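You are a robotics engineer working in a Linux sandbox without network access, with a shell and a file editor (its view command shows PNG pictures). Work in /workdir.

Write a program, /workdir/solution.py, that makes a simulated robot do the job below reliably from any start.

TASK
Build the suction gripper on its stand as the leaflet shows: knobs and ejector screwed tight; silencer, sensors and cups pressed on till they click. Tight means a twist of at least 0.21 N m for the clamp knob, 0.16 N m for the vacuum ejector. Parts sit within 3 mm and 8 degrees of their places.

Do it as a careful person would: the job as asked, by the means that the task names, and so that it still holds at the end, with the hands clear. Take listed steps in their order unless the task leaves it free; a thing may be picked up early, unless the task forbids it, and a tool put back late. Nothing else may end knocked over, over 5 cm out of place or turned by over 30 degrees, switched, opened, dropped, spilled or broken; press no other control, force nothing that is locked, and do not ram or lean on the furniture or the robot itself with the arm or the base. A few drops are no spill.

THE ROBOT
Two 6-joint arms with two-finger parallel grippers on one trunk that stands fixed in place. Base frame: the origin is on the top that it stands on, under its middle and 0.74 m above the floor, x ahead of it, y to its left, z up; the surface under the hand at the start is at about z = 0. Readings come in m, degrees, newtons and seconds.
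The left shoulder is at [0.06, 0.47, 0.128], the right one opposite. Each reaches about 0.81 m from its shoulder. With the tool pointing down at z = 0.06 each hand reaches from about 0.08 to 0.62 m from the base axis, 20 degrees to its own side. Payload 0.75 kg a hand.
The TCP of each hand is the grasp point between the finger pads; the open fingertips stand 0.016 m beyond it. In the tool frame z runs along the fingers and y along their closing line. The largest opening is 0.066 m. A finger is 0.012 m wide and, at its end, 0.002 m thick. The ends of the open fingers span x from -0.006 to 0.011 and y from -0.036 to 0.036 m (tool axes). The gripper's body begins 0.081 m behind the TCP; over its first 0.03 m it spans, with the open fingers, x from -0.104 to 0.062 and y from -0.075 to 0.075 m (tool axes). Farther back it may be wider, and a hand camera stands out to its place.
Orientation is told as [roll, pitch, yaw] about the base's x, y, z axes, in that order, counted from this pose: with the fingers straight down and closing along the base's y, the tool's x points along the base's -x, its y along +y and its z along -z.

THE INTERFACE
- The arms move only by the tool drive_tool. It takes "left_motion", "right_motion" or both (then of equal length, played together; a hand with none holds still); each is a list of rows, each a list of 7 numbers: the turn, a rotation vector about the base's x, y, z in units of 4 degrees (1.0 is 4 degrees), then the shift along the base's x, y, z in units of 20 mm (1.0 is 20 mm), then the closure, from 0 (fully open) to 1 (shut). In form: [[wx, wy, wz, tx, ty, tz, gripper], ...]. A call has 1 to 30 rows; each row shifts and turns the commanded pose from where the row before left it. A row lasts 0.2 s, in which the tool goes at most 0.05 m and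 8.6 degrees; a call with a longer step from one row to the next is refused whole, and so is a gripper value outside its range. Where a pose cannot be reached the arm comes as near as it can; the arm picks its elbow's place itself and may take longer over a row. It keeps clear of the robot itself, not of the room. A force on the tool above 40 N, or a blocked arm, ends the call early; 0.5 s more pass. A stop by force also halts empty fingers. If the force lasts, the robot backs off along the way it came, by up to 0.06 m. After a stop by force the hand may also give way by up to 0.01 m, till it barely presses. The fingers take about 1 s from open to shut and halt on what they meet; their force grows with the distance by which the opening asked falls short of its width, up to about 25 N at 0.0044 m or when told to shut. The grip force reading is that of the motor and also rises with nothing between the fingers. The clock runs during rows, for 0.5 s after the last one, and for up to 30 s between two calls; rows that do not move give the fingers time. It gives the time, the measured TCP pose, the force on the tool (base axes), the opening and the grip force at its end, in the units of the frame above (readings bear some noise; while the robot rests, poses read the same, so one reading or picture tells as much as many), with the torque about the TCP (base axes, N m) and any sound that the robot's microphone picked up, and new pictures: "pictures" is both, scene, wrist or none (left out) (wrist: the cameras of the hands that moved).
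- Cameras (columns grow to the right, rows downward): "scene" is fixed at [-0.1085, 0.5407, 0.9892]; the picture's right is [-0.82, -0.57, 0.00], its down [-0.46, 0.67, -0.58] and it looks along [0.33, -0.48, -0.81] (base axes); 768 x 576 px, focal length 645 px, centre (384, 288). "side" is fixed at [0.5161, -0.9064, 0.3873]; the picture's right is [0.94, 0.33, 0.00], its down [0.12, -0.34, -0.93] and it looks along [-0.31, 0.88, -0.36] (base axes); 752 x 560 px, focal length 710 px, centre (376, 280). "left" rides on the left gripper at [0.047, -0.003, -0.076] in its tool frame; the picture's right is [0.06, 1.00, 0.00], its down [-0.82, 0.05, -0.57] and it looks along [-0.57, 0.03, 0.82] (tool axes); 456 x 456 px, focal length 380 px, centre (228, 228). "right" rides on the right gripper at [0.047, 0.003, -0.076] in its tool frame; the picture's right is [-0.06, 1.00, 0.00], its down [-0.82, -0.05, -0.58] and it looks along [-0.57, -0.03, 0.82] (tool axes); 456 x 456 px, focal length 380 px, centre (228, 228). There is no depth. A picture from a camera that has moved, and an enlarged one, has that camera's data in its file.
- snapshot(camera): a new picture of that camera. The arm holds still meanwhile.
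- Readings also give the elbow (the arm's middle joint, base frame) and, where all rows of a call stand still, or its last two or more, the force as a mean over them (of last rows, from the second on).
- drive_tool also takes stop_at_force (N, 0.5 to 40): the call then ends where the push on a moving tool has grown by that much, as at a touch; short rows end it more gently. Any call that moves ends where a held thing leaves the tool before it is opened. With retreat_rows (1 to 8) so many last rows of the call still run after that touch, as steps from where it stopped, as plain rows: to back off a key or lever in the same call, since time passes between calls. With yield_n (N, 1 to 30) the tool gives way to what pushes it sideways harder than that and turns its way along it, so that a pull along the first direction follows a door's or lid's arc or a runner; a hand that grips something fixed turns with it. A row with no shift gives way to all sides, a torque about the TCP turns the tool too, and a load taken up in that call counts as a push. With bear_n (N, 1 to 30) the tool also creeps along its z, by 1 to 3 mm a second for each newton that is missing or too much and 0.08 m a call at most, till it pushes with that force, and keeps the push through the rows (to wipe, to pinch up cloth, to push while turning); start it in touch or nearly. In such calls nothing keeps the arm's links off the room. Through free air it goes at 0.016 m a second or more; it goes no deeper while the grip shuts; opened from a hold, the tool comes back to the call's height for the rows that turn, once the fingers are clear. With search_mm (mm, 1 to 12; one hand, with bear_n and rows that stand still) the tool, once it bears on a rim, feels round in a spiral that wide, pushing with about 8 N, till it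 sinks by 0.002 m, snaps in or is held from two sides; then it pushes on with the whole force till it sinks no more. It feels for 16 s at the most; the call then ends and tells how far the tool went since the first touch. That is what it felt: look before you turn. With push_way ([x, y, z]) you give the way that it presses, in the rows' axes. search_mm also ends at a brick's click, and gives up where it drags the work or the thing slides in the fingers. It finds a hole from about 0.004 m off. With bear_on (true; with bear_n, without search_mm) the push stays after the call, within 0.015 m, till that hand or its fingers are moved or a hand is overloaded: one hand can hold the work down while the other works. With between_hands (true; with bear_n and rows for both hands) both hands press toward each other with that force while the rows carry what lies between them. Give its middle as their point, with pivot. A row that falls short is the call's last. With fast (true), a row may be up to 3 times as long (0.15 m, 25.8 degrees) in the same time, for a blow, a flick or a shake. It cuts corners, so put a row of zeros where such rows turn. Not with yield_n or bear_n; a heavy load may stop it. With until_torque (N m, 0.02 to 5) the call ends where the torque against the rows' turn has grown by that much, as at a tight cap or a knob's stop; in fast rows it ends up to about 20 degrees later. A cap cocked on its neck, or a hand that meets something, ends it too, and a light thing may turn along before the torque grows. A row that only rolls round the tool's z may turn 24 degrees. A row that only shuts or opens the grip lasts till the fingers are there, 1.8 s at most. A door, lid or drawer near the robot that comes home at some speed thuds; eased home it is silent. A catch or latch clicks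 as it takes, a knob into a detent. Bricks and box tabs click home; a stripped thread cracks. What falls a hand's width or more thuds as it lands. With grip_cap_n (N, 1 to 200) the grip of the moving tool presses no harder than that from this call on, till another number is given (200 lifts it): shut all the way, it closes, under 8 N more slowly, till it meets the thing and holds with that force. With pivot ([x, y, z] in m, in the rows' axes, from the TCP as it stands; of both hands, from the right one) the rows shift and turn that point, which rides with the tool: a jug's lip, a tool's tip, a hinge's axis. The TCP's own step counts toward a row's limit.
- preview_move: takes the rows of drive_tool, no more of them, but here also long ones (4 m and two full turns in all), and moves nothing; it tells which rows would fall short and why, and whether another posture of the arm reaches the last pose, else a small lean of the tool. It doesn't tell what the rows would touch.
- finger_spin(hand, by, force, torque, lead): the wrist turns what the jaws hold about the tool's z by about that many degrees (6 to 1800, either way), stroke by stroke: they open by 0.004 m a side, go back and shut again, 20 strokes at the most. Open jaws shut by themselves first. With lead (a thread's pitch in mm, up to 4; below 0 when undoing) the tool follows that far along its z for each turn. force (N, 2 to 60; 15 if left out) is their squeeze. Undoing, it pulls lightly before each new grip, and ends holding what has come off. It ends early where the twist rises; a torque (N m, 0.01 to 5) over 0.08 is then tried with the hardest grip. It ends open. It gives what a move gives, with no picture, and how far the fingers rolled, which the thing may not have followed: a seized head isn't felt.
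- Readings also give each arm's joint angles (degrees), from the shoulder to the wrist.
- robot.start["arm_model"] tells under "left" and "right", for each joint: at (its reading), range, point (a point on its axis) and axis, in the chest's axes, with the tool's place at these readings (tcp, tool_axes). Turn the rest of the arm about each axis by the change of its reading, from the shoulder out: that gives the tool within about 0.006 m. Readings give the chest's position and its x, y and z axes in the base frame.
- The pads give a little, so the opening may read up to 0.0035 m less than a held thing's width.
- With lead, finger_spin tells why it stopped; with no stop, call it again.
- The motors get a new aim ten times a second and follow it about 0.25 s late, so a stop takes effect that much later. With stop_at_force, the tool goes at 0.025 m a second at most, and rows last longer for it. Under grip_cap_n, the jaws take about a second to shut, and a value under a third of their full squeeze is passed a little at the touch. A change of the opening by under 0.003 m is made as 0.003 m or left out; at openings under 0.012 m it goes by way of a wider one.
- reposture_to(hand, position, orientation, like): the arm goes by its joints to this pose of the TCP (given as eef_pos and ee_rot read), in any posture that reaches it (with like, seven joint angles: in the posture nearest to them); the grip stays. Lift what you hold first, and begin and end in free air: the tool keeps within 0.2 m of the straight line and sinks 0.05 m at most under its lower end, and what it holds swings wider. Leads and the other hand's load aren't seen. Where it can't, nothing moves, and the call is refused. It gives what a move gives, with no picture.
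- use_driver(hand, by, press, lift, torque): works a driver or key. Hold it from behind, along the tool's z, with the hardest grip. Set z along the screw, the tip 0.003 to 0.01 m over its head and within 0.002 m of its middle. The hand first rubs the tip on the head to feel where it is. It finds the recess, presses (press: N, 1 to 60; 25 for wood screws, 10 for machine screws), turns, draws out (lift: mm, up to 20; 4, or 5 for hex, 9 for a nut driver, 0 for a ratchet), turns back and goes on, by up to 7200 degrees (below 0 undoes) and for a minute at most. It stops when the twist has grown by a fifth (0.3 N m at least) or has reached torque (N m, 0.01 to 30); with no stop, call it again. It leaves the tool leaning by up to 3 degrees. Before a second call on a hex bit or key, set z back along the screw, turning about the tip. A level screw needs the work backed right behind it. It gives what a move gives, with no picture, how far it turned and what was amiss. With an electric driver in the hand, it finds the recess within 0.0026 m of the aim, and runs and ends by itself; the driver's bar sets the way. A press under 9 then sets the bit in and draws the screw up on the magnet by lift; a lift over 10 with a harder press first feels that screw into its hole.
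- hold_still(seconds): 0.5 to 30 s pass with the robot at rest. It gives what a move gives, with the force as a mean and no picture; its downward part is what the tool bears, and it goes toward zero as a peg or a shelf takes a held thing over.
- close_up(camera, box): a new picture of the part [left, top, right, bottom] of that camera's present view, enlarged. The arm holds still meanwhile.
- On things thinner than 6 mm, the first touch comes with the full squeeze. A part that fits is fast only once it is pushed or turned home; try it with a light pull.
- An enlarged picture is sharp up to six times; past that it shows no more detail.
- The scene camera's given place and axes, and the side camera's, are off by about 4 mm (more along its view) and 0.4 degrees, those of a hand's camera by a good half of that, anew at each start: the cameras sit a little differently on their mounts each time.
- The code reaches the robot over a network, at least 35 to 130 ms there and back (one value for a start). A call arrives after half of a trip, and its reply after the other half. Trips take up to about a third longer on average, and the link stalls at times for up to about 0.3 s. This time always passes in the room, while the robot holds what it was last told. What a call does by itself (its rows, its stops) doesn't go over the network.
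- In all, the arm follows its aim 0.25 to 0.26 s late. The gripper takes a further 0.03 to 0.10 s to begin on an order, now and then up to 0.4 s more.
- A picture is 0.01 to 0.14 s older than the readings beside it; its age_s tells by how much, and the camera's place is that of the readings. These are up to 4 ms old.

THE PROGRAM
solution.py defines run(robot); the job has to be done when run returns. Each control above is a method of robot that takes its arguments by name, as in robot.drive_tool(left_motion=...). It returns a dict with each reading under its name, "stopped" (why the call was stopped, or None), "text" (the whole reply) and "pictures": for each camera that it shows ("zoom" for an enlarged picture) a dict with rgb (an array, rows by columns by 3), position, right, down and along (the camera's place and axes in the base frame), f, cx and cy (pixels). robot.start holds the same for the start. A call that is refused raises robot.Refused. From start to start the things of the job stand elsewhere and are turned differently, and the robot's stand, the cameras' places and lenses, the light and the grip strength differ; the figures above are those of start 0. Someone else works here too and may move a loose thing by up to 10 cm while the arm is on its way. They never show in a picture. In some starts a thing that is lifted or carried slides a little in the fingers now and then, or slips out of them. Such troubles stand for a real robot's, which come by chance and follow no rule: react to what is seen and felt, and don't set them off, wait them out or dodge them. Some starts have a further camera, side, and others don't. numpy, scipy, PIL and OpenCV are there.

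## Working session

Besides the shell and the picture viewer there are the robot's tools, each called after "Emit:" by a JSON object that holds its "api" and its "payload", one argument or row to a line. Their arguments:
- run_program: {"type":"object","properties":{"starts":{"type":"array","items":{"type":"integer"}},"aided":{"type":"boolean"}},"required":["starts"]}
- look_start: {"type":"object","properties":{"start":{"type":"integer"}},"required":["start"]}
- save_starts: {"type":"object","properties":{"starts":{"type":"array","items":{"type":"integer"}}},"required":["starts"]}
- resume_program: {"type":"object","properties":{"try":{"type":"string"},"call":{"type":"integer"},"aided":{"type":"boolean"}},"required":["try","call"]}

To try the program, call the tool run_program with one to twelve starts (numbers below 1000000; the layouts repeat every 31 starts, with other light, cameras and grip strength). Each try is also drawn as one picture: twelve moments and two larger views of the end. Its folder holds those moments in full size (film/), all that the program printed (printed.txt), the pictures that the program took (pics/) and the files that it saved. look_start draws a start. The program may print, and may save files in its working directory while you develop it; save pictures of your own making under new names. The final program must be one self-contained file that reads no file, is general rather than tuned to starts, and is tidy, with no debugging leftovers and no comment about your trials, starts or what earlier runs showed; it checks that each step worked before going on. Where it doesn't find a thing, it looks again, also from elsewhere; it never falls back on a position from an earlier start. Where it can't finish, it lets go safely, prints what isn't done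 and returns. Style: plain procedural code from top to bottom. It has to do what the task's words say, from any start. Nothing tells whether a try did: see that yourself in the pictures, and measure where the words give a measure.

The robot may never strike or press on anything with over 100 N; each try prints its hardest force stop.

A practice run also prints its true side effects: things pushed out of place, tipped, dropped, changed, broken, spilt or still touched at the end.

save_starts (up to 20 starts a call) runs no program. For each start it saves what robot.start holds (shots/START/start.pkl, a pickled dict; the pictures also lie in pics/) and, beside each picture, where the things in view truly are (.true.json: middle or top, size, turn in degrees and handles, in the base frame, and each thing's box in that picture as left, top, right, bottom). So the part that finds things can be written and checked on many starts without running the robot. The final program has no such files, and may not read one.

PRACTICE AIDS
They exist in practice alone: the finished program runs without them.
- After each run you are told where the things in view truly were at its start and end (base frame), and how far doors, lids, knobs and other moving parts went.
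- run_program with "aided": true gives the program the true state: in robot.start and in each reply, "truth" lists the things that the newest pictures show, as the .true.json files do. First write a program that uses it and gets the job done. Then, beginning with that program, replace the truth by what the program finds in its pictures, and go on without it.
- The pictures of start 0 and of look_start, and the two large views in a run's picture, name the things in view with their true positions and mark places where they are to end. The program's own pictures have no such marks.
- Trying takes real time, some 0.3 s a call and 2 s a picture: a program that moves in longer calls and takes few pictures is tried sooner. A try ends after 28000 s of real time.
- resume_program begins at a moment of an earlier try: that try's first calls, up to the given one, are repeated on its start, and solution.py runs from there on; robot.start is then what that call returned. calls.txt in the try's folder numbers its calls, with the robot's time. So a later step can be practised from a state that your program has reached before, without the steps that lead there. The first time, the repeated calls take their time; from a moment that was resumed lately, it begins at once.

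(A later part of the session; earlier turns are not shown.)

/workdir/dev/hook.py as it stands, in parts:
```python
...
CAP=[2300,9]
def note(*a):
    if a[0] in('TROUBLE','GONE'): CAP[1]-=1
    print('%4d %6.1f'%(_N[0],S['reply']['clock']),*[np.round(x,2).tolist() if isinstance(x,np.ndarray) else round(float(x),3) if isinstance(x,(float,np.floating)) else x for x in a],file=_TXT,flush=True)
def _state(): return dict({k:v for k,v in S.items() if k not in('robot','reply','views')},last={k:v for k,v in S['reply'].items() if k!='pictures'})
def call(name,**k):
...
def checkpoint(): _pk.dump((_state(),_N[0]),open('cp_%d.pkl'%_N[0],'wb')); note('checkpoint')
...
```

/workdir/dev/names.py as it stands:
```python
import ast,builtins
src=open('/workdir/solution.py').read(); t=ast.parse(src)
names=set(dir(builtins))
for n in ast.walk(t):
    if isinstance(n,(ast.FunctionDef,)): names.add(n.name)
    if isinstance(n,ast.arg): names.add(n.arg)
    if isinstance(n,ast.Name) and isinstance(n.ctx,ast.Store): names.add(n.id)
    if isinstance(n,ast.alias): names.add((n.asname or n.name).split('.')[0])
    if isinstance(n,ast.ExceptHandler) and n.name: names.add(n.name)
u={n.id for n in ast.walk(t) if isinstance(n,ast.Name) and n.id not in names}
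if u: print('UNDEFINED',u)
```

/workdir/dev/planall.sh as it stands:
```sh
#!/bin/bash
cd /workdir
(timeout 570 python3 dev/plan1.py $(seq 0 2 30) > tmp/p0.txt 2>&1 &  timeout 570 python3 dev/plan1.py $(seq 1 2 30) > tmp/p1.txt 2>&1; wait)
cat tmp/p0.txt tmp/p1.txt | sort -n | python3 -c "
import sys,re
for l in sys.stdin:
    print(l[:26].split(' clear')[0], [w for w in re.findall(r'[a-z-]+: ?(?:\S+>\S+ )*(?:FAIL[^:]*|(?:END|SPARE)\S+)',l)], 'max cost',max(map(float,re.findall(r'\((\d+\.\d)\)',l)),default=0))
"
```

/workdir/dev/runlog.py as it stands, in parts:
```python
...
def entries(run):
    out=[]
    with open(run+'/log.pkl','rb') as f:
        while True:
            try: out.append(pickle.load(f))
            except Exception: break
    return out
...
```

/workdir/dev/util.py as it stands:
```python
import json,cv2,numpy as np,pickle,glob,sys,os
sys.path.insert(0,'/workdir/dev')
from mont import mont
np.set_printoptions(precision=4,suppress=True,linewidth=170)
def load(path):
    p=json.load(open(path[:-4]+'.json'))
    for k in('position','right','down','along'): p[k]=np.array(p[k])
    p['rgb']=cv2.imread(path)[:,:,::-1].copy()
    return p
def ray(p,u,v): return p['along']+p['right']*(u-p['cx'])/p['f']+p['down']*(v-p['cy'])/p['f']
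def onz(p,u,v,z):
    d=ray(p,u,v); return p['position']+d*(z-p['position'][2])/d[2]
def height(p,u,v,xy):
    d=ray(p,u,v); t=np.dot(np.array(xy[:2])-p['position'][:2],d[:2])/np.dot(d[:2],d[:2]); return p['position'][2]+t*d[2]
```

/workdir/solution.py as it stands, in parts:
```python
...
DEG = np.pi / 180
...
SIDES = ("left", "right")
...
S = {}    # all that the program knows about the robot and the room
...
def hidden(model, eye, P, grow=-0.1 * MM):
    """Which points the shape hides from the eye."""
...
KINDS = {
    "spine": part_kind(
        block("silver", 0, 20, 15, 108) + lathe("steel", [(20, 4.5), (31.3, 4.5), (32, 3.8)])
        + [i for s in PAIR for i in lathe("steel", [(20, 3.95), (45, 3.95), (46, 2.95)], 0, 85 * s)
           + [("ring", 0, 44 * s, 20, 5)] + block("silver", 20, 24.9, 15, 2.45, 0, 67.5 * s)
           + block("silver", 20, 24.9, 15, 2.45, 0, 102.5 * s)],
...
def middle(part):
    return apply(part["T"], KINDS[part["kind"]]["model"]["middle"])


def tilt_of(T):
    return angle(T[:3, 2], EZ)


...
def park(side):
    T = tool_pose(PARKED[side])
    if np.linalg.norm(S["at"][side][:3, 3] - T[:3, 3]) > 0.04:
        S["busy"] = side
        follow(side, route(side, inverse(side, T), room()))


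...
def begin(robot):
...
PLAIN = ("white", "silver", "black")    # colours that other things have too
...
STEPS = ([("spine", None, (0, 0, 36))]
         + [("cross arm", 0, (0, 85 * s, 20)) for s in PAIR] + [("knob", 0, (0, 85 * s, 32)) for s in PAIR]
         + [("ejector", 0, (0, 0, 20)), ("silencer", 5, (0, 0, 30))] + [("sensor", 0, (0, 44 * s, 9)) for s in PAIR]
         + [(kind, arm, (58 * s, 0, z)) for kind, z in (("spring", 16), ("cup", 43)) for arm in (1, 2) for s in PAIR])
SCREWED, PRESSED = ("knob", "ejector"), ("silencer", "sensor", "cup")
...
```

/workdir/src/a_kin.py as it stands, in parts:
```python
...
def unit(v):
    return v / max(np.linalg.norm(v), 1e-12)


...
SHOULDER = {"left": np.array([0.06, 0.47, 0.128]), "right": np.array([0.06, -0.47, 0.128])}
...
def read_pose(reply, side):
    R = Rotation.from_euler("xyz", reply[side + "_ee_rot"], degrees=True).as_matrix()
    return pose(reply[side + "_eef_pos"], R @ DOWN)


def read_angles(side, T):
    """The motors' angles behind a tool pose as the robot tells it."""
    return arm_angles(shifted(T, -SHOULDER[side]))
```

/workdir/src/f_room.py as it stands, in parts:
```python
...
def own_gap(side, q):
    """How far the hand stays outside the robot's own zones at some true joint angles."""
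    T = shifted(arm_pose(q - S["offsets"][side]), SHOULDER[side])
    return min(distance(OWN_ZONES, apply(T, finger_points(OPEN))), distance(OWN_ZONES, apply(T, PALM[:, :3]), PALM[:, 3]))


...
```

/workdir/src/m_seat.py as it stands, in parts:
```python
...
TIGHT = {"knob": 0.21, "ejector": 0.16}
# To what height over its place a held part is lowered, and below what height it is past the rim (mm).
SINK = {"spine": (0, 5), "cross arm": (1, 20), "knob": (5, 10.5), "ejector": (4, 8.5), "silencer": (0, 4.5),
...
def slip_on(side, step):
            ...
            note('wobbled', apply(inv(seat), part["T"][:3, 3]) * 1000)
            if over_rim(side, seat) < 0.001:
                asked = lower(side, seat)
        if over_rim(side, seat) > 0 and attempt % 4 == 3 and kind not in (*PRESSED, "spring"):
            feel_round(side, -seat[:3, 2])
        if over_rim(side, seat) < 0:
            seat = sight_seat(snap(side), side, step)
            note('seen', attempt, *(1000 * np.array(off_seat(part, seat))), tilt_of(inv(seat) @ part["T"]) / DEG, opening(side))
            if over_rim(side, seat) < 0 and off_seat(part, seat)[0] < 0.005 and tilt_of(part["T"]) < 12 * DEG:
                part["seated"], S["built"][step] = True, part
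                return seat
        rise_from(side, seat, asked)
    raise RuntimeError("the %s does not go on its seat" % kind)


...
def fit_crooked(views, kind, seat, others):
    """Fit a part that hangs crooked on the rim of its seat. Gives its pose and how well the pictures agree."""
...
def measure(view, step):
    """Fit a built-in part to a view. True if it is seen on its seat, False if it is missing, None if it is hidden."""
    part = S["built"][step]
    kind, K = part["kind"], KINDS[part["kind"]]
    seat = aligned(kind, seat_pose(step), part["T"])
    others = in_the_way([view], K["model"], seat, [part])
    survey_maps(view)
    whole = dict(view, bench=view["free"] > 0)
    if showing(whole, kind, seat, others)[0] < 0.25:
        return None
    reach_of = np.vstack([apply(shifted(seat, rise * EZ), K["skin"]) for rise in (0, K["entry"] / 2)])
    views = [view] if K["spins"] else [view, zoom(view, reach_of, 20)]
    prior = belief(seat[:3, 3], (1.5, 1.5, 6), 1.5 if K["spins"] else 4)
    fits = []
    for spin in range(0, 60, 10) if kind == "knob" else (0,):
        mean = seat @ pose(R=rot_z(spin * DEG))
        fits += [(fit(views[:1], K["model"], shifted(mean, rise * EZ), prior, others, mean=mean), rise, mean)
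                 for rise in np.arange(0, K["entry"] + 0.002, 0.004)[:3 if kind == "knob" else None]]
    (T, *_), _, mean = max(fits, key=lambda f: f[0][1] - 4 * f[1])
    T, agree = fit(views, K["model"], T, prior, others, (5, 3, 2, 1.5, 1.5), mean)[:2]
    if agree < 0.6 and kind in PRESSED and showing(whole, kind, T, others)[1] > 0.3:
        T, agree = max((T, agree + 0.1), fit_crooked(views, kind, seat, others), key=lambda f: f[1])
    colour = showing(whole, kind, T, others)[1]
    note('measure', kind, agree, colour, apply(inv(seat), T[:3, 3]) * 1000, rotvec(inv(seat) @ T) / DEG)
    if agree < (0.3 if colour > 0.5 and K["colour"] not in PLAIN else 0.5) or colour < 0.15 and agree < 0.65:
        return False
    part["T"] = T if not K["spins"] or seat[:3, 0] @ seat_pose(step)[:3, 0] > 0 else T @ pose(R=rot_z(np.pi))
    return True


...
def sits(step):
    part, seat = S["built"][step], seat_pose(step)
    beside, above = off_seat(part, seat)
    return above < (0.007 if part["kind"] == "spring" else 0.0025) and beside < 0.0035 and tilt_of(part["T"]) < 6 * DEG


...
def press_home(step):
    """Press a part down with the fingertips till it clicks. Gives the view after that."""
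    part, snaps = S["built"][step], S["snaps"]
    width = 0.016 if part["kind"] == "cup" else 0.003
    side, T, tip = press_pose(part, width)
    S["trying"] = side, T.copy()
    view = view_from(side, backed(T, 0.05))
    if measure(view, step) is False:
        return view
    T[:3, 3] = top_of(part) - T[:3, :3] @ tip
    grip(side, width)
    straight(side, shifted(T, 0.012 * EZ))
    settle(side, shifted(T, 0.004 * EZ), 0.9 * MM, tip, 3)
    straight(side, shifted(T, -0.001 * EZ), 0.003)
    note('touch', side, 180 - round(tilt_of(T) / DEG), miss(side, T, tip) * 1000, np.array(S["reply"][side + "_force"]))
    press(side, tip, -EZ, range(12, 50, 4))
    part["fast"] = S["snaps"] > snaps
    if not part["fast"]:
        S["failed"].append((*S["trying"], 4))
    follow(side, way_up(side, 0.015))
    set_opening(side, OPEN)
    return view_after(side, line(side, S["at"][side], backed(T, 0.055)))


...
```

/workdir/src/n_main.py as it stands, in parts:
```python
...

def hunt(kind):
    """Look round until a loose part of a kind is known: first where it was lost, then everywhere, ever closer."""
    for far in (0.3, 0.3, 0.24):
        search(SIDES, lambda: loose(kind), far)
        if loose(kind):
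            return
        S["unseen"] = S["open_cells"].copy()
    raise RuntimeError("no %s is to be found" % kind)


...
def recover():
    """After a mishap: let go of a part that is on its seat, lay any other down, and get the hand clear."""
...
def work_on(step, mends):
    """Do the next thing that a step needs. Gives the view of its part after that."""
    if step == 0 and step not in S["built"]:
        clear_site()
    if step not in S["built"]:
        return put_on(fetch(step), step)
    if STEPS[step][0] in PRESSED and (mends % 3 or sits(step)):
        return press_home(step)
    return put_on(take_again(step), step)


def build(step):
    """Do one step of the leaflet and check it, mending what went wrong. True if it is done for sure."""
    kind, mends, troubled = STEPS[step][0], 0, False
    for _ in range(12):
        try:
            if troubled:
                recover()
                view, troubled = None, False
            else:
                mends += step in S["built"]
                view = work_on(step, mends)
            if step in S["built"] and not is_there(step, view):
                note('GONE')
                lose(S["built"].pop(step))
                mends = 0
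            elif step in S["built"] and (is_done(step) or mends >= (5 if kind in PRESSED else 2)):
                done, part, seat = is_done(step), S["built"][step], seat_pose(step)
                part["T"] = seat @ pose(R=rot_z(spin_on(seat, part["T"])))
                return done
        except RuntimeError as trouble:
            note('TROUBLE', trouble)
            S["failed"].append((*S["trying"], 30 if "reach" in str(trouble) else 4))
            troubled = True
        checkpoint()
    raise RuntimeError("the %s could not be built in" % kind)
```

View /workdir/tmp/a.png

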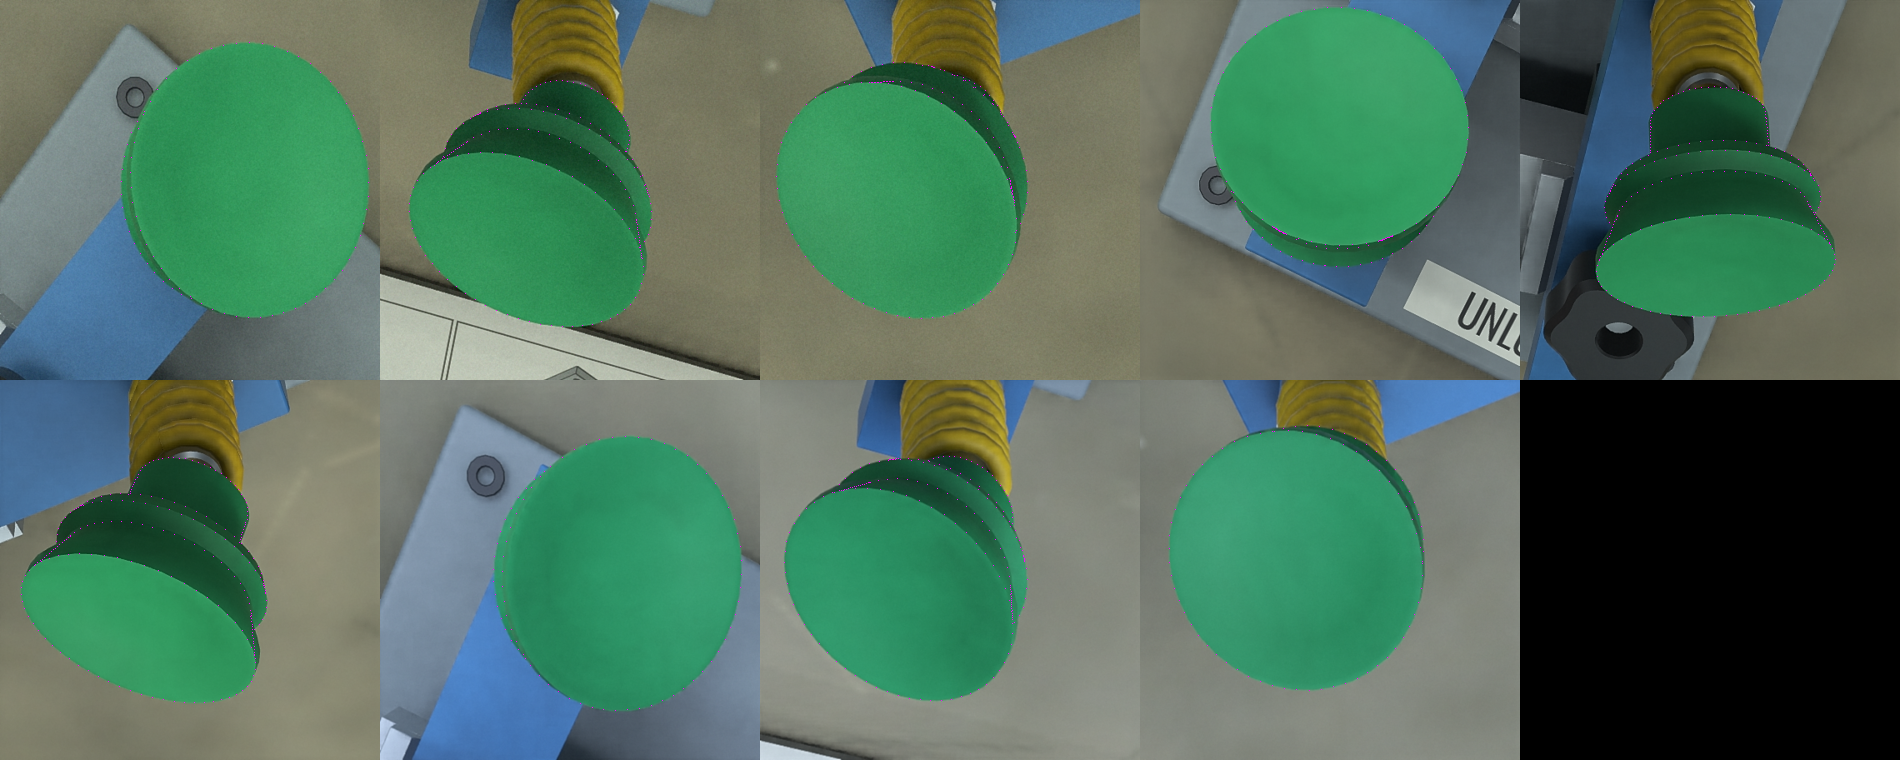

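```bash
cd /workdir; python3 - <<'E'
def sub(f,a,b,n=1):
    s=open('src/'+f).read()
    assert s.count(a)==n,(f,a,s.count(a))
    open('src/'+f,'w').write(s.replace(a,b))
sub('m_seat.py','''        T, agree = max((T, agree + 0.1), fit_crooked(views, kind, seat, others), key=lambda f: f[1])
''','''        crooked = fit_crooked(views, kind, seat, others)
        T, agree = crooked if crooked[1] > max(agree + 0.15, 0.5) else (T, agree)
''')
sub('m_seat.py','''    if agree < (0.3 if colour > 0.5 and K["colour"] not in PLAIN else 0.5) or colour < 0.15 and agree < 0.65:
        return False
''','''    if colour > 0.5 and K["colour"] not in PLAIN:
        if agree < 0.3:
            return None
    elif agree < (0.65 if colour < 0.15 else 0.5):
        return False
''')
sub('m_seat.py','''False if it is missing, None if it is hidden."""''','''False if it is missing, None if that is unclear."""''')
sub('m_seat.py','''    if measure(view, step) is False:
        return view''','''    if measure(view, step) is False or tilt_of(part["T"]) > CROOKED:
        return view''')
sub('m_seat.py','''tilt_of(part["T"]) < 12 * DEG:''','''tilt_of(part["T"]) < CROOKED:''')
sub('m_seat.py','''# To what height over''','''CROOKED = 12 * DEG
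# To what height over''')
sub('n_main.py','''    if STEPS[step][0] in PRESSED and (mends % 3 or sits(step)):''','''    if STEPS[step][0] in PRESSED and (sits(step) or mends % 3 and tilt_of(S["built"][step]["T"]) < CROOKED):''')
sub('n_main.py','''        except RuntimeError as trouble:''','''        except MISHAPS as trouble:''')
sub('n_main.py','''def hunt(kind):''','''MISHAPS = (RuntimeError, ValueError, IndexError)


def hunt(kind):''')
E
cat > src/z_run.py <<'E'


def attempt(action, *arguments):
    """What an action gives, or None after saying what stood in its way."""
    try:
        return action(*arguments)
    except MISHAPS as trouble:
        print("Trouble:", trouble)
        return None


def clear_hands():
    """Leave nothing in the hands and take both arms away from the work. True if that went well."""
    recover()
    for side in SIDES:
        park(side)
    return True


def build_all(done):
    """Go through the leaflet kind by kind; a step that fails is tried once more before the next kind begins."""
    first_look()
    for kind in KINDS:
        steps = [step for step in range(len(STEPS)) if STEPS[step][0] == kind]
        for step in steps * 2:
            if step not in done and attempt(build, step):
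                done.add(step)
            elif step not in done:
                attempt(clear_hands)
        if any(step not in S["built"] for step in steps):
            return


def run(robot):
    done = set()
    begin(robot)
    attempt(build_all, done)
    if not any(attempt(clear_hands) for _ in range(3)):
        print("The hands could not be taken clear.")
    missing = [STEPS[step][0] for step in range(len(STEPS)) if step not in done]
    print("Not done, or not confirmed: %s." % ", ".join(missing) if missing else "The gripper is built.")
E
cat > dev/final.sh <<'E'
#!/bin/bash
# hook-free build
cd /workdir; cat src/0_head.txt src/[a-z]_*.py | grep -v '^ *note(\|^ *checkpoint()' > solution.py; python3 -m py_compile solution.py && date
python3 dev/names.py; awk 'length>120' solution.py | wc -l
E
cat > src/0_head.txt <<'E'
"""Builds the suction gripper on its stand, step by step as the leaflet shows.

Both arms are first calibrated by looking at the stand with their hand cameras. The parts are found by their colours
and measured by fitting their shapes to the edges in the pictures. Each part is then picked up (and set down and taken
again, if it lies the wrong way for its seat), put on, screwed tight or pressed till it clicks, and checked by eye.
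"""
E
cat > dev/full.py <<'E'
ONLY=None
_build=build
def build(step):
    import resource
    checkpoint(); note('=== STEP',step,STEPS[step][0],'cpu',time.process_time(),'MB',resource.getrusage(0).ru_maxrss//1024)
    try:
        ok=_build(step)
    except MISHAPS:
        note('FAILED',_tb.format_exc()[-300:]); checkpoint(); raise
    if not ok: note('UNSURE',step)
    return ok
_first=first_look
def first_look():
    _first()
    for p in S['parts']: note('part',p['kind'],middle(p)*1000,tilt_of(p['T'])/DEG,p['merit'])
_run=run
def run(robot):
    try: _run(robot)
    except Exception: note(_tb.format_exc()); checkpoint(); print('CAPPED or crashed')
    note('END'); print('snaps',S['snaps'])
E
cat > dev/build.sh <<'E'
#!/bin/bash
cd /workdir; cat src/[a-z]_*.py dev/hook.py "$@" > solution.py; python3 -m py_compile solution.py && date
python3 dev/names.py
E
python3 - <<'E'
s=open('/workdir/dev/hook.py').read()
s=s.replace("    if a[0] in('TROUBLE','GONE'): CAP[1]-=1\n","    if a[0] in('TROUBLE','GONE'): CAP[1]-=1\n    if a[0]=='TROUBLE' and not isinstance(a[1],RuntimeError): a=a+(_tb.format_exc()[-500:],)\n")
open('/workdir/dev/hook.py','w').write(s)
E
bash dev/final.sh; grep -c "note(" solution.py; bash dev/build.sh dev/full.py; sed -n 1,40p dev/plan1.py; cat dev/fake.py | head -30
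```

```text
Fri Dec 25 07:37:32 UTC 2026
27
0
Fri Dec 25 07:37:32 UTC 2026
from det1 import *
import sys,re
STANDS=pickle.load(open('tmp/stands.pkl','rb')) if os.path.exists('tmp/stands.pkl') else {}
def fixtures_by_truth(k,start):
    best=None
    for cam in ('scene','side'):
        if cam not in start['pictures']: continue
        p=start['pictures'][cam]; T=camera_pose(p); th=json.load(open('shots/%d/pics/000_%s.true.json'%(k,cam)))['things']; th=[t for t in th if t.get('box') and 'arm' not in t['name'] and 'spine' not in t['name']]
        P=np.array([t['centre'] for t in th]); U=np.array([[(t['box'][0]+t['box'][2])/2-.5,(t['box'][1]+t['box'][3])/2-.5] for t in th]); v=view_of(p,T)
        from scipy.optimize import least_squares
        r=least_squares(lambda x:np.r_[(project(dict(v,T=nudged(T,T[:3,3],x)),P)[0]-U).ravel(),x[:3]/.005,x[3:]/.007],np.zeros(6),loss='soft_l1',x_scale=.005); v['T']=nudged(T,T[:3,3],r.x)
        for c in ((.29,.0),(.29,.08)):
            f=max(level_search(v,STAND,c,.16),key=lambda f:f[1])
            if best is None or f[1]>best[1]: best=f
    find_fixtures(); T=best[0]; print(k,'stand',(T[:2,3]*1000).round(),'was',(S['x'][:2]*1000).round(),round(best[1],2),file=sys.stderr)
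    S['x'][:3]=T[0,3],T[1,3],rotvec(T)[2]
def setup(k):
    start=pickle.load(open('shots/%d/start.pkl'%k,'rb'))
    class R: pass
    r=R(); r.start=start; r.snapshot=lambda camera:dict(pictures=start['pictures'],stopped=None)
    S.clear(); begin(r); S['built']={}
    if k not in STANDS:
        fixtures_by_truth(k,start); STANDS[k]=(S['x'].copy(),S['leaflet']); pickle.dump(STANDS,open('tmp/stands.pkl','wb'))
    S['x'],S['leaflet']=STANDS[k]; S.update(calibrated(S['x']))
    S['at']={s:tool_pose(SHOULDER[s]+[0.27,0,0.14]) for s in SIDES}
    for t in truth_of(k):
        kind=NAMES[t['name']]; tilt=t['tilt']*DEG if t['tilt']>10 else 0
        yaw=(t['yaw']+(180 if t['tilt']>10 else 0)+(0 if kind!='spring' else 90))*DEG
        if kind=='cross arm' and t['size'][0]<t['size'][1] or kind=='spine' and t['size'][0]>t['size'][1]: yaw=(t['yaw']+90)*DEG
        S['parts'].append(dict(kind=kind,T=resting(kind,np.array(t['centre']),yaw,tilt),merit=1,seated=False))
    rng=np.random.default_rng(k)
    while True:
        p=np.r_[rng.uniform(.08,.5),rng.uniform(-.48,.1),0]; T=resting('silencer',p,rng.uniform(0,6.3),np.pi/2)
        if distance(room(),apply(T,KINDS['silencer']['skin'])+[0,0,.006])>.005 and distance(solids([placed_shape(q) for q in S['parts']]),apply(T,KINDS['silencer']['skin']))>.015: break
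    S['parts'].append(dict(kind='silencer',T=T,merit=1,seated=False))
def show(p): return '%s%+d/%d%s(%.1f)'%(('END' if p['hold'][3] else 'SPARE' if p['hold'] in KINDS[p['part']['kind']]['spare'] else '')+p['side'][0],round(p['hold'][0]/DEG),p['hold'][2]*1000,'>%d,%d,t%d'%(*(p['spot'][:2,3]*100),tilt_of(p['spot'])/DEG) if 'spot' in p else '',p['cost'])
if __name__=='__main__':
  for k in map(int,sys.argv[1:]):
    setup(k); t0=time.time(); out=[]; n=0
    for q in loose():
# crude kinematic stand-in for the robot: catches programming errors before a real try
import sys,os,pickle,json,glob,numpy as np
st=int(sys.argv[1]); start=pickle.load(open(f'/workdir/shots/{st}/start.pkl','rb'))
start['truth']=[t for f in glob.glob(f'/workdir/shots/{st}/pics/*.true.json') for t in json.load(open(f))['things']]
os.chdir('/workdir/tmp'); G={}; exec(open('/workdir/solution.py').read(),G)
class R:
    Refused=KeyError
    def __init__(s): s.start=start; s.T={k:G['read_pose'](start,k) for k in G['SIDES']}; s.M={k:G['inv'](s.T[k])@G['camera_pose'](start['pictures'][k]) for k in s.T}; s.t=0; s.w=dict(left=.066,right=.066)
    def pic(s,c):
        p=dict(start['pictures'][c])
        if c in s.T: T=s.T[c]@s.M[c]; p.update(position=T[:3,3],right=T[:3,0],down=T[:3,1],along=T[:3,2])
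        return p
    def rep(s,pics):
        r=dict(start); r['pictures']=pics; r['clock']=s.t
        for k,T in s.T.items(): r[k+'_eef_pos']=list(T[:3,3]); r[k+'_ee_rot']=list(G['Rotation'].from_matrix(T[:3,:3]@G['DOWN']).as_euler('xyz',degrees=True)); r[k+'_grip_width']=s.w[k]
        return r
    def drive_tool(s,pictures=None,**k):
        pics={}
        for side in s.T:
            for w in k.get(side+'_motion',[]):
                assert np.linalg.norm(w[:3])*4<8.6 and np.linalg.norm(w[3:6])*.02<.05 and len(k[side+'_motion'])<=30
                s.T[side]=G['pose'](s.T[side][:3,3]+np.array(w[3:6])*.02,G['turn'](np.array(w[:3])*4*np.pi/180)@s.T[side][:3,:3]); s.t+=.2; s.w[side]=.066*(1-w[6])
                if pictures: pics[side]=s.pic(side)
        s.t+=.6; return s.rep(pics)
    def snapshot(s,camera): return dict(pictures={camera:s.pic(camera)},stopped=None)
    def close_up(s,camera,box): return dict(pictures={'zoom':s.pic(camera)},stopped=None)
G['run'](R()); print(open('notes.txt').read()[-1500:])
```

```bash
cd /workdir; time bash dev/planall.sh
```

```text
0 [270  10] 19 moves 18s c [] max cost 8.8
1 [319 -38] 24 moves 25s c [] max cost 9.2
2 [270  10] 23 moves 32s c [] max cost 9.5
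3 [319  60] 25 moves 38s c ['sil: SPAREr+120/4>14,-23,t90(11.7)'] max cost 13.0
4 [266 107] 22 moves 30s c [] max cost 10.9
5 [318 -38] 24 moves 29s c ['clear-eje:ENDr+90/8>12,-15,t90(11.5)'] max cost 11.5
6 [271   8] 22 moves 30s c [] max cost 10.2
7 [319  58] 20 moves 26s c ['clear-sen:ENDr-90/5>47,-19,t90(11.7)', 'sil: FAIL[([82, -3, 8], 90)] sen'] max cost 11.7
8 [320 -41] 22 moves 21s c [] max cost 10.4
9 [320 -40] 23 moves 24s c [] max cost 9.4
10 [318  11] 22 moves 22s  [] max cost 9.5
11 [319  60] 22 moves 29s  ['sen: SPAREr+60/4>45,-19,t90(13.1)'] max cost 13.1
12 [319 -38] 21 moves 24s  ['spr: FAIL[([177, -457, 13], 0)] cup'] max cost 9.0
13 [269  58] 21 moves 26s  ['spi: SPAREl+0/5>25,32,t0(8.2)'] max cost 9.0
14 [318  58] 22 moves 28s  ['clear-eje:SPAREl+90/5>18,-1,t90(11.6)', 'spi: SPAREl+0/5>29,40,t0(8.2)', 'sen: FAIL[] spr'] max cost 11.6
15 [319 110] 25 moves 86s  [] max cost 10.9
16 [269 111] 20 moves 22s  [] max cost 11.2
17 [218 108] 24 moves 36s  ['spi: SPAREl+30/4>27,34,t0(8.4)', 'spr: SPAREr+120/4>10,-22,t90(12.1)'] max cost 12.1
18 [319 -38] 22 moves 21s  [] max cost 6.8
19 [320 -39] 24 moves 26s  ['clear-cup:SPAREr-60/4>15,-1,t0(9.2)'] max cost 10.0
20 [319  61] 19 moves 20s  [] max cost 8.2
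21 [319 -39] 24 moves 33s  ['clear-sen:SPAREr-90/4>11,5,t90(11.1)'] max cost 11.1
22 [318 109] 19 moves 18s  [] max cost 9.6
23 [319 -41] 26 moves 33s  [] max cost 11.0
24 [319  60] 22 moves 26s  [] max cost 13.1
25 [268 110] 22 moves 38s  ['sen: SPAREr-90/4>6,6,t90(13.4)'] max cost 13.4
26 [220  59] 21 moves 26s  [] max cost 10.9
27 [269 110] 22 moves 37s  ['cro: SPAREl+45/5>11,10,t0(8.5)'] max cost 11.2
28 [319  58] 24 moves 29s  [] max cost 10.0
29 [319 -38] 24 moves 26s  ['sen: ENDr-90/5>13,3,t90(13.1)'] max cost 13.1
30 [265  56] 23 moves 45s  ['spr: SPAREr+0/4>41,-23,t0(8.1)'] max cost 13.0
real	8m32.083s
user	15m20.499s
sys	0m0.226s
```

```bash
cd /workdir; grep -n "part spring\|plan spring\|examine spring\|TROUBLE\|STOPPED" runs/023_start105/notes.txt | cut -c1-150; grep "^12 " tmp/p0.txt | cut -c1-900; sed -n 40,60p dev/plan1.py; ls runs | awk -F_start '{print $2%31, $0}' | grep "^12 "
```

```text
2:  23   62.9 part spring [443.45, -328.58, 12.96] 0.21 0.955
11:  23   62.9 part spring [204.68, -191.08, 13.04] 0.122 0.954
12:  23   62.9 part spring [174.99, -455.94, 13.06] 0.102 0.949
16:  23   62.9 part spring [166.09, -390.54, 12.99] 0.1 0.949
95: 122  241.8 TROUBLE the cross arm could not be picked up
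163: 235  421.1 STOPPED drive_tool stopped in row 13 (left hand): the torque grew by the amount asked; the commanded pose is now the measured one
166: 242  432.4 STOPPED drive_tool stopped in row 7 (left hand): the torque grew by the amount asked; the commanded pose is now the measured one
210: 324  571.0 STOPPED drive_tool stopped in row 12 (right hand): the torque grew by the amount asked; the commanded pose is now the measured one
213: 331  580.5 STOPPED drive_tool stopped in row 4 (right hand): the torque grew by the amount asked; the commanded pose is now the measured one
256: 407  699.4 STOPPED drive_tool stopped in row 6 (right hand): the torque grew by the amount asked; the commanded pose is now the measured one
259: 414  711.4 STOPPED drive_tool stopped in row 14 (right hand): the torque grew by the amount asked; the commanded pose is now the measured one
371: 560  922.9 plan spring right 20 0.009 1.89 False
372: 562  929.7 examine spring [445.42, -328.77, 13.84] 0.85 merit 0.742 agree 0.647 moved [1.05, -0.85, 1.07]
397: 589  958.8 plan spring right 0 0.009 1.3 False
398: 592  969.6 examine spring [206.86, -192.12, 13.95] 0.473 merit 0.785 agree 0.57 moved [-0.0, 0.03, 0.68]
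423: 619  998.3 plan spring right 20 0.009 1.76 False
424: 621 1004.5 examine spring [166.95, -390.86, 14.42] 1.454 merit 0.788 agree 0.521 moved [0.37, 0.05, 1.31]
448: 648 1037.6 plan spring right 20 0.009 3.64 False
449: 650 1043.0 examine spring [177.74, -456.0, 14.67] 2.233 merit 0.714 agree 0.671 moved [-0.55, 0.29, 1.13]
12 [319 -38] 21 moves 24s clear-sen:r-90/4>11,3,t90(9.0) clear-cup:r+0/9>17,-1,t0(4.8) spi: l+0/8(1.4) cro: l+0/6(1.4) cro: l+0/6>15,-7,t0(5.7) r+0/6(1.5) kno: l+0/7(1.1) kno: l+0/7>21,0,t0(6.0) r+0/7(1.2) eje: r+45/8>47,-21,t0(6.7) r+0/11(1.2) sil: r+52/5(3.1) sen: r+45/4(2.9) sen: l+45/4(2.9) spr: r+20/9(1.9) spr: r+0/9(1.3) spr: r+20/9(2.0) spr: FAIL[([177, -457, 13], 0)] cup: l+0/9(1.1) cup: r+15/9(1.7) cup: r+0/9(1.1) cup: r+0/9(1.1)
    for q in loose():
        if hemmed_in(q):
            p=plan_to_clear(q); out.append('clear-%s:%s'%(q['kind'][:3],show(p) if p else 'FAIL%s'%(((middle(q)-S['stand'][:3,3])*1000).astype(int).tolist(),int(tilt_of(q['T'])/DEG)).__repr__())); n+=1
            if p: q['T']=p['spot']
    for step in range(len(STEPS)):
        out.append(STEPS[step][0][:3]+':')
        for _ in range(4):
            p=plan_for(step)
            if not p: out.append('FAIL%s'%[((middle(q)*1000).astype(int).tolist(),int(tilt_of(q['T'])/DEG)) for q in loose(STEPS[step][0])]); S['built'][step]=dict(kind=STEPS[step][0],T=seat_pose(step),seated=True); S['parts'].append(S['built'][step]); break
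            out.append(show(p)); n+=1
            if 'spot' in p: p['part']['T']=p['spot']
            else: p['part'].update(T=seat_pose(step),seated=True); S['built'][step]=p['part']; break
    print(k,(S['stand'][:2,3]*1000).astype(int),'%d moves %.0fs'%(n,time.time()-t0),' '.join(out),flush=True)
12 014_start12
12 015_start12
12 018_start12
12 020_start43
12 021_start74
12 023_start105
```

```bash
cd /workdir/dev; cat > og1.py <<'E'
from runlog import *
import sys
S['offsets']={s:np.zeros(6) for s in SIDES}
for r in sorted(sum([glob.glob('/workdir/runs/%s_*'%a) for a in sys.argv[1:]],[])):
    if not os.path.exists(r+'/log.pkl'): continue
    low=[]
    for e in entries(r):
        if e[0]!='call' or e[2]!='drive_tool': continue
        side='left' if 'left_motion' in e[3] else 'right'
        T=read_pose(e[4],side)
        if np.hypot(*(T[:2,3]-SHOULDER[side][:2]))>.25: continue
        q=read_angles(side,T); g=own_gap(side,q)
        if g<0.0 or 'out of reach' in e[4]['text']: low.append((g,e[1],'out of reach' in e[4]['text'],T,side,e[4][side+'_grip_width'],e[5][side]))
    if low:
        g,n,oor,T,side,w,A=min(low,key=lambda l:l[0]); d=T[:3,3]-SHOULDER[side]*[1,1,0]; rad=unit(d*[1,1,0])
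        print(r[-12:],'n',len(low),'oor',[(l[1],round(l[0]*1000)) for l in low if l[2]][:4],'min %.1f'%(g*1000),n,'read r %.0f z %.0f'%(np.hypot(*d[:2])*1000,d[2]*1000),'true r %.0f'%(1000*np.hypot(*(A[:2,3]-SHOULDER[side][:2]))),'z.rad %.2f y.rad %.2f x.rad %.2f'%(T[:3,2]@rad,T[:3,1]@rad,T[:3,0]@rad),'w %.0f'%(w*1000))
E
python3 og1.py 014 015 018 020 021 022 023 024 2>&1 | cut -c1-200
```

```text
/020_start34 n 9 oor [(112, -2), (114, -1)] min -7.6 119 read r 162 z 20 true r 172 z.rad -0.17 y.rad 0.87 x.rad -0.47 w 41
/020_start43 n 7 oor [(388, -5), (391, -4), (399, -10)] min -10.1 400 read r 163 z 28 true r 163 z.rad -0.11 y.rad -0.99 x.rad 0.11 w 24
/020_start48 n 14 oor [(134, -1), (138, 0), (141, -2), (144, -1)] min -8.8 151 read r 148 z 17 true r 149 z.rad -0.40 y.rad -0.81 x.rad -0.44 w 30
/020_start55 n 18 oor [(82, -7)] min -7.3 1125 read r 156 z 26 true r 159 z.rad -0.29 y.rad 0.91 x.rad -0.29 w 33
/021_start75 n 7 oor [(48, -8), (50, -8), (52, -5), (55, -4)] min -7.7 48 read r 166 z 53 true r 162 z.rad 0.00 y.rad -0.99 x.rad -0.16 w 45
023_start105 n 11 oor [] min -13.3 423 read r 163 z 26 true r 163 z.rad -0.01 y.rad -0.99 x.rad 0.14 w 24
023_start106 n 6 oor [] min -10.8 63 read r 164 z 41 true r 160 z.rad 0.00 y.rad 0.99 x.rad 0.11 w 45
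023_start110 n 20 oor [(102, -7), (109, -7), (114, -6), (959, -1)] min -17.5 740 read r 158 z 22 true r 158 z.rad 0.02 y.rad -0.78 x.rad -0.62 w 27
024_start127 n 2 oor [(128, -9), (132, -9)] min -9.1 128 read r 162 z 48 true r 170 z.rad -0.04 y.rad 0.87 x.rad -0.50 w 41
024_start148 n 3 oor [] min -1.8 44 read r 167 z 23 true r 164 z.rad -0.14 y.rad -0.82 x.rad -0.56 w 45
024_start149 n 9 oor [] min -9.8 152 read r 165 z 22 true r 165 z.rad -0.01 y.rad 0.94 x.rad -0.33 w 44
024_start151 n 6 oor [(121, -13), (125, -12), (129, -12), (133, -12)] min -12.6 121 read r 142 z 74 true r 153 z.rad -0.05 y.rad -0.99 x.rad -0.15 w 41
```

```bash
cd /workdir/dev; cat > og2.py <<'E'
from runlog import *
import sys
S['offsets']={s:np.zeros(6) for s in SIDES}
r='/workdir/runs/'+sys.argv[1]; a,b=map(int,sys.argv[2:4])
for e in entries(r):
    if e[0]!='call' or e[2]!='drive_tool' or not a<=e[1]<=b: continue
    side='left' if 'left_motion' in e[3] else 'right'
    T=read_pose(e[4],side); q=read_angles(side,T); g=own_gap(side,q); A=e[5][side]
    d=T[:3,3]-SHOULDER[side]*[1,1,0]; rad=unit(d*[1,1,0])
    print(e[1],'oor' if 'out of reach' in e[4]['text'] else '','gap %.1f'%(g*1000),'read r %.0f z %.0f'%(np.hypot(*d[:2])*1000,d[2]*1000),'true r %.0f z %.0f'%(1000*np.hypot(*(A[:2,3]-SHOULDER[side][:2])),A[2,3]*1000),'z.rad %.2f y.rad %.2f x.rad %.2f'%(T[:3,2]@rad,T[:3,1]@rad,T[:3,0]@rad),'w %.0f'%(e[4][side+'_grip_width']*1000),e[4][side+'_force'])
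E
python3 og2.py 023_start105 648 660; echo; python3 og2.py 023_start105 417 426; sed -n '/^ 41[5-9]\|^ 42[0-6]/p' ../runs/023_start105/notes.txt | cut -c1-130; cat e_prev.py | head -40
```

```text
649  gap 14.2 read r 149 z 82 true r 149 z 81 z.rad -0.34 y.rad 0.16 x.rad -0.93 w 66 [4.1, 0.4, 0.5]
651  gap 14.2 read r 148 z 82 true r 149 z 81 z.rad -0.34 y.rad 0.15 x.rad -0.93 w 32 [0.9, 0.3, 1.7]
652  gap -0.3 read r 130 z 43 true r 131 z 43 z.rad -0.38 y.rad 0.06 x.rad -0.92 w 32 [1.1, 0.1, 2.4]
653  gap -0.0 read r 131 z 40 true r 131 z 39 z.rad -0.37 y.rad 0.06 x.rad -0.93 w 32 [1.8, 0.2, 3.1]
654  gap -5.1 read r 126 z 28 true r 126 z 27 z.rad -0.37 y.rad 0.06 x.rad -0.93 w 32 [1.4, -0.7, 2.4]
655  gap -5.7 read r 125 z 24 true r 125 z 23 z.rad -0.37 y.rad 0.06 x.rad -0.93 w 32 [1.0, 0.3, 2.5]
656  gap -5.5 read r 125 z 24 true r 125 z 23 z.rad -0.37 y.rad 0.06 x.rad -0.93 w 17 [2.5, 0.7, -1.0]
657  gap 7.7 read r 139 z 54 true r 140 z 53 z.rad -0.36 y.rad 0.08 x.rad -0.93 w 17 [-0.6, -0.7, -3.8]
658  gap 30.0 read r 405 z 152 true r 406 z 153 z.rad -0.36 y.rad 0.04 x.rad -0.93 w 17 [-3.0, -5.9, -3.1]
660  gap 30.0 read r 408 z 140 true r 409 z 141 z.rad -0.35 y.rad 0.04 x.rad -0.93 w 17 [0.7, 1.3, 2.6]

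418  gap 11.5 read r 162 z 110 true r 163 z 110 z.rad -0.00 y.rad -0.99 x.rad 0.14 w 66 [3.2, 0.7, 2.6]
420  gap 11.4 read r 162 z 110 true r 163 z 110 z.rad -0.00 y.rad -0.99 x.rad 0.15 w 24 [-0.3, -0.6, 0.1]
421  gap -9.3 read r 163 z 44 true r 163 z 43 z.rad -0.02 y.rad -0.99 x.rad 0.12 w 24 [0.5, -1.2, 2.6]
422  gap -10.9 read r 164 z 40 true r 164 z 40 z.rad -0.01 y.rad -0.99 x.rad 0.12 w 24 [1.1, 1.0, 2.5]
423  gap -13.3 read r 163 z 26 true r 163 z 26 z.rad -0.01 y.rad -0.99 x.rad 0.14 w 24 [0.9, 0.7, 3.3]
424  gap -12.0 read r 164 z 22 true r 164 z 22 z.rad -0.01 y.rad -0.99 x.rad 0.13 w 24 [1.0, 0.3, 2.3]
425  gap -12.0 read r 164 z 23 true r 164 z 22 z.rad -0.00 y.rad -0.99 x.rad 0.12 w 17 [2.8, 0.7, 0.6]
426  gap -8.0 read r 162 z 53 true r 163 z 53 z.rad 0.00 y.rad -0.99 x.rad 0.13 w 17 [0.1, 0.3, -3.7]
 417  714.5 measure ejector 0.648 0.912 [-0.39, -0.17, 0.46] [-0.06, -0.02, 0.0]
 417  714.5 checkpoint
 417  714.5 === STEP 6 silencer cpu 35.038 MB 131
 417  714.5 plan silencer right 90 0.004 11.3 [0.162, -0.24, 0.009]
 419  721.7 examine silencer [221.33, -442.43, 9.46] 89.99 merit 0.96 agree 0.889 moved [0.03, 0.45, -0.24]
 421  725.4 closer 0.828 [0.02, 0.27, -0.34] (np.float64(1.0), np.float64(0.6578947368421053))
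 424  728.1 grasp miss [-0.88, 0.22, -0.29] [1.0, 0.3, 2.3]
 425  729.3 gripped 17.0 26.2 [-0.96, -0.2, -0.8]
 426  730.7 feel silencer agree 0.86 shift [0.67, -0.0, -0.39] turn [0.0, 0.05, -0.32]
def run(robot):
  try:
    begin(robot)
    out=[]
    for side,azs in (('left',(-80,-20)),('right',(50,))):
        travel(side,tool_pose((0.27,0.36 if side=='left' else -0.36,0.16)))
        here=shifted(command(S['q'][side],S['lead'][side]),SHOULDER[side])
        here=read_pose(S['reply'],side)
        for az in azs:
          u=np.array([np.cos(az*DEG),np.sin(az*DEG),0])
          for yaw,lean in ((0,0),(45,0),(90,0),(135,0),(0,30),(0,-30),(90,30),(60,-45),(0,-60)):
            for z in (0.02,0.045,0.07,0.1):
              for c in ((0,0.5,1) if (yaw,lean) in((0,0),(90,0)) and az==-80 else (0.5,)):
                S['closure'][side]=c
                P=[tool_pose(SHOULDER[side]*[1,1,0]+r*u+z*EZ,(az+yaw)*DEG,lean*DEG) for r in np.arange(0.23,0.088,-0.005)]
                rows=[row(here,P[0],side)]+[row(a,b,side) for a,b in zip(P,P[1:])]
                r=robot.preview_move(**{side+'_motion':rows})
                out.append((side,az,yaw,lean,z,c,np.array(P),{k:v for k,v in r.items() if k!='pictures'}))
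        S['closure'][side]=0
    _pk.dump(out,open('prev.pkl','wb')); print(len(out)); print(out[0][-1]['text'][:1500])
  except Exception: print(_tb.format_exc())
```

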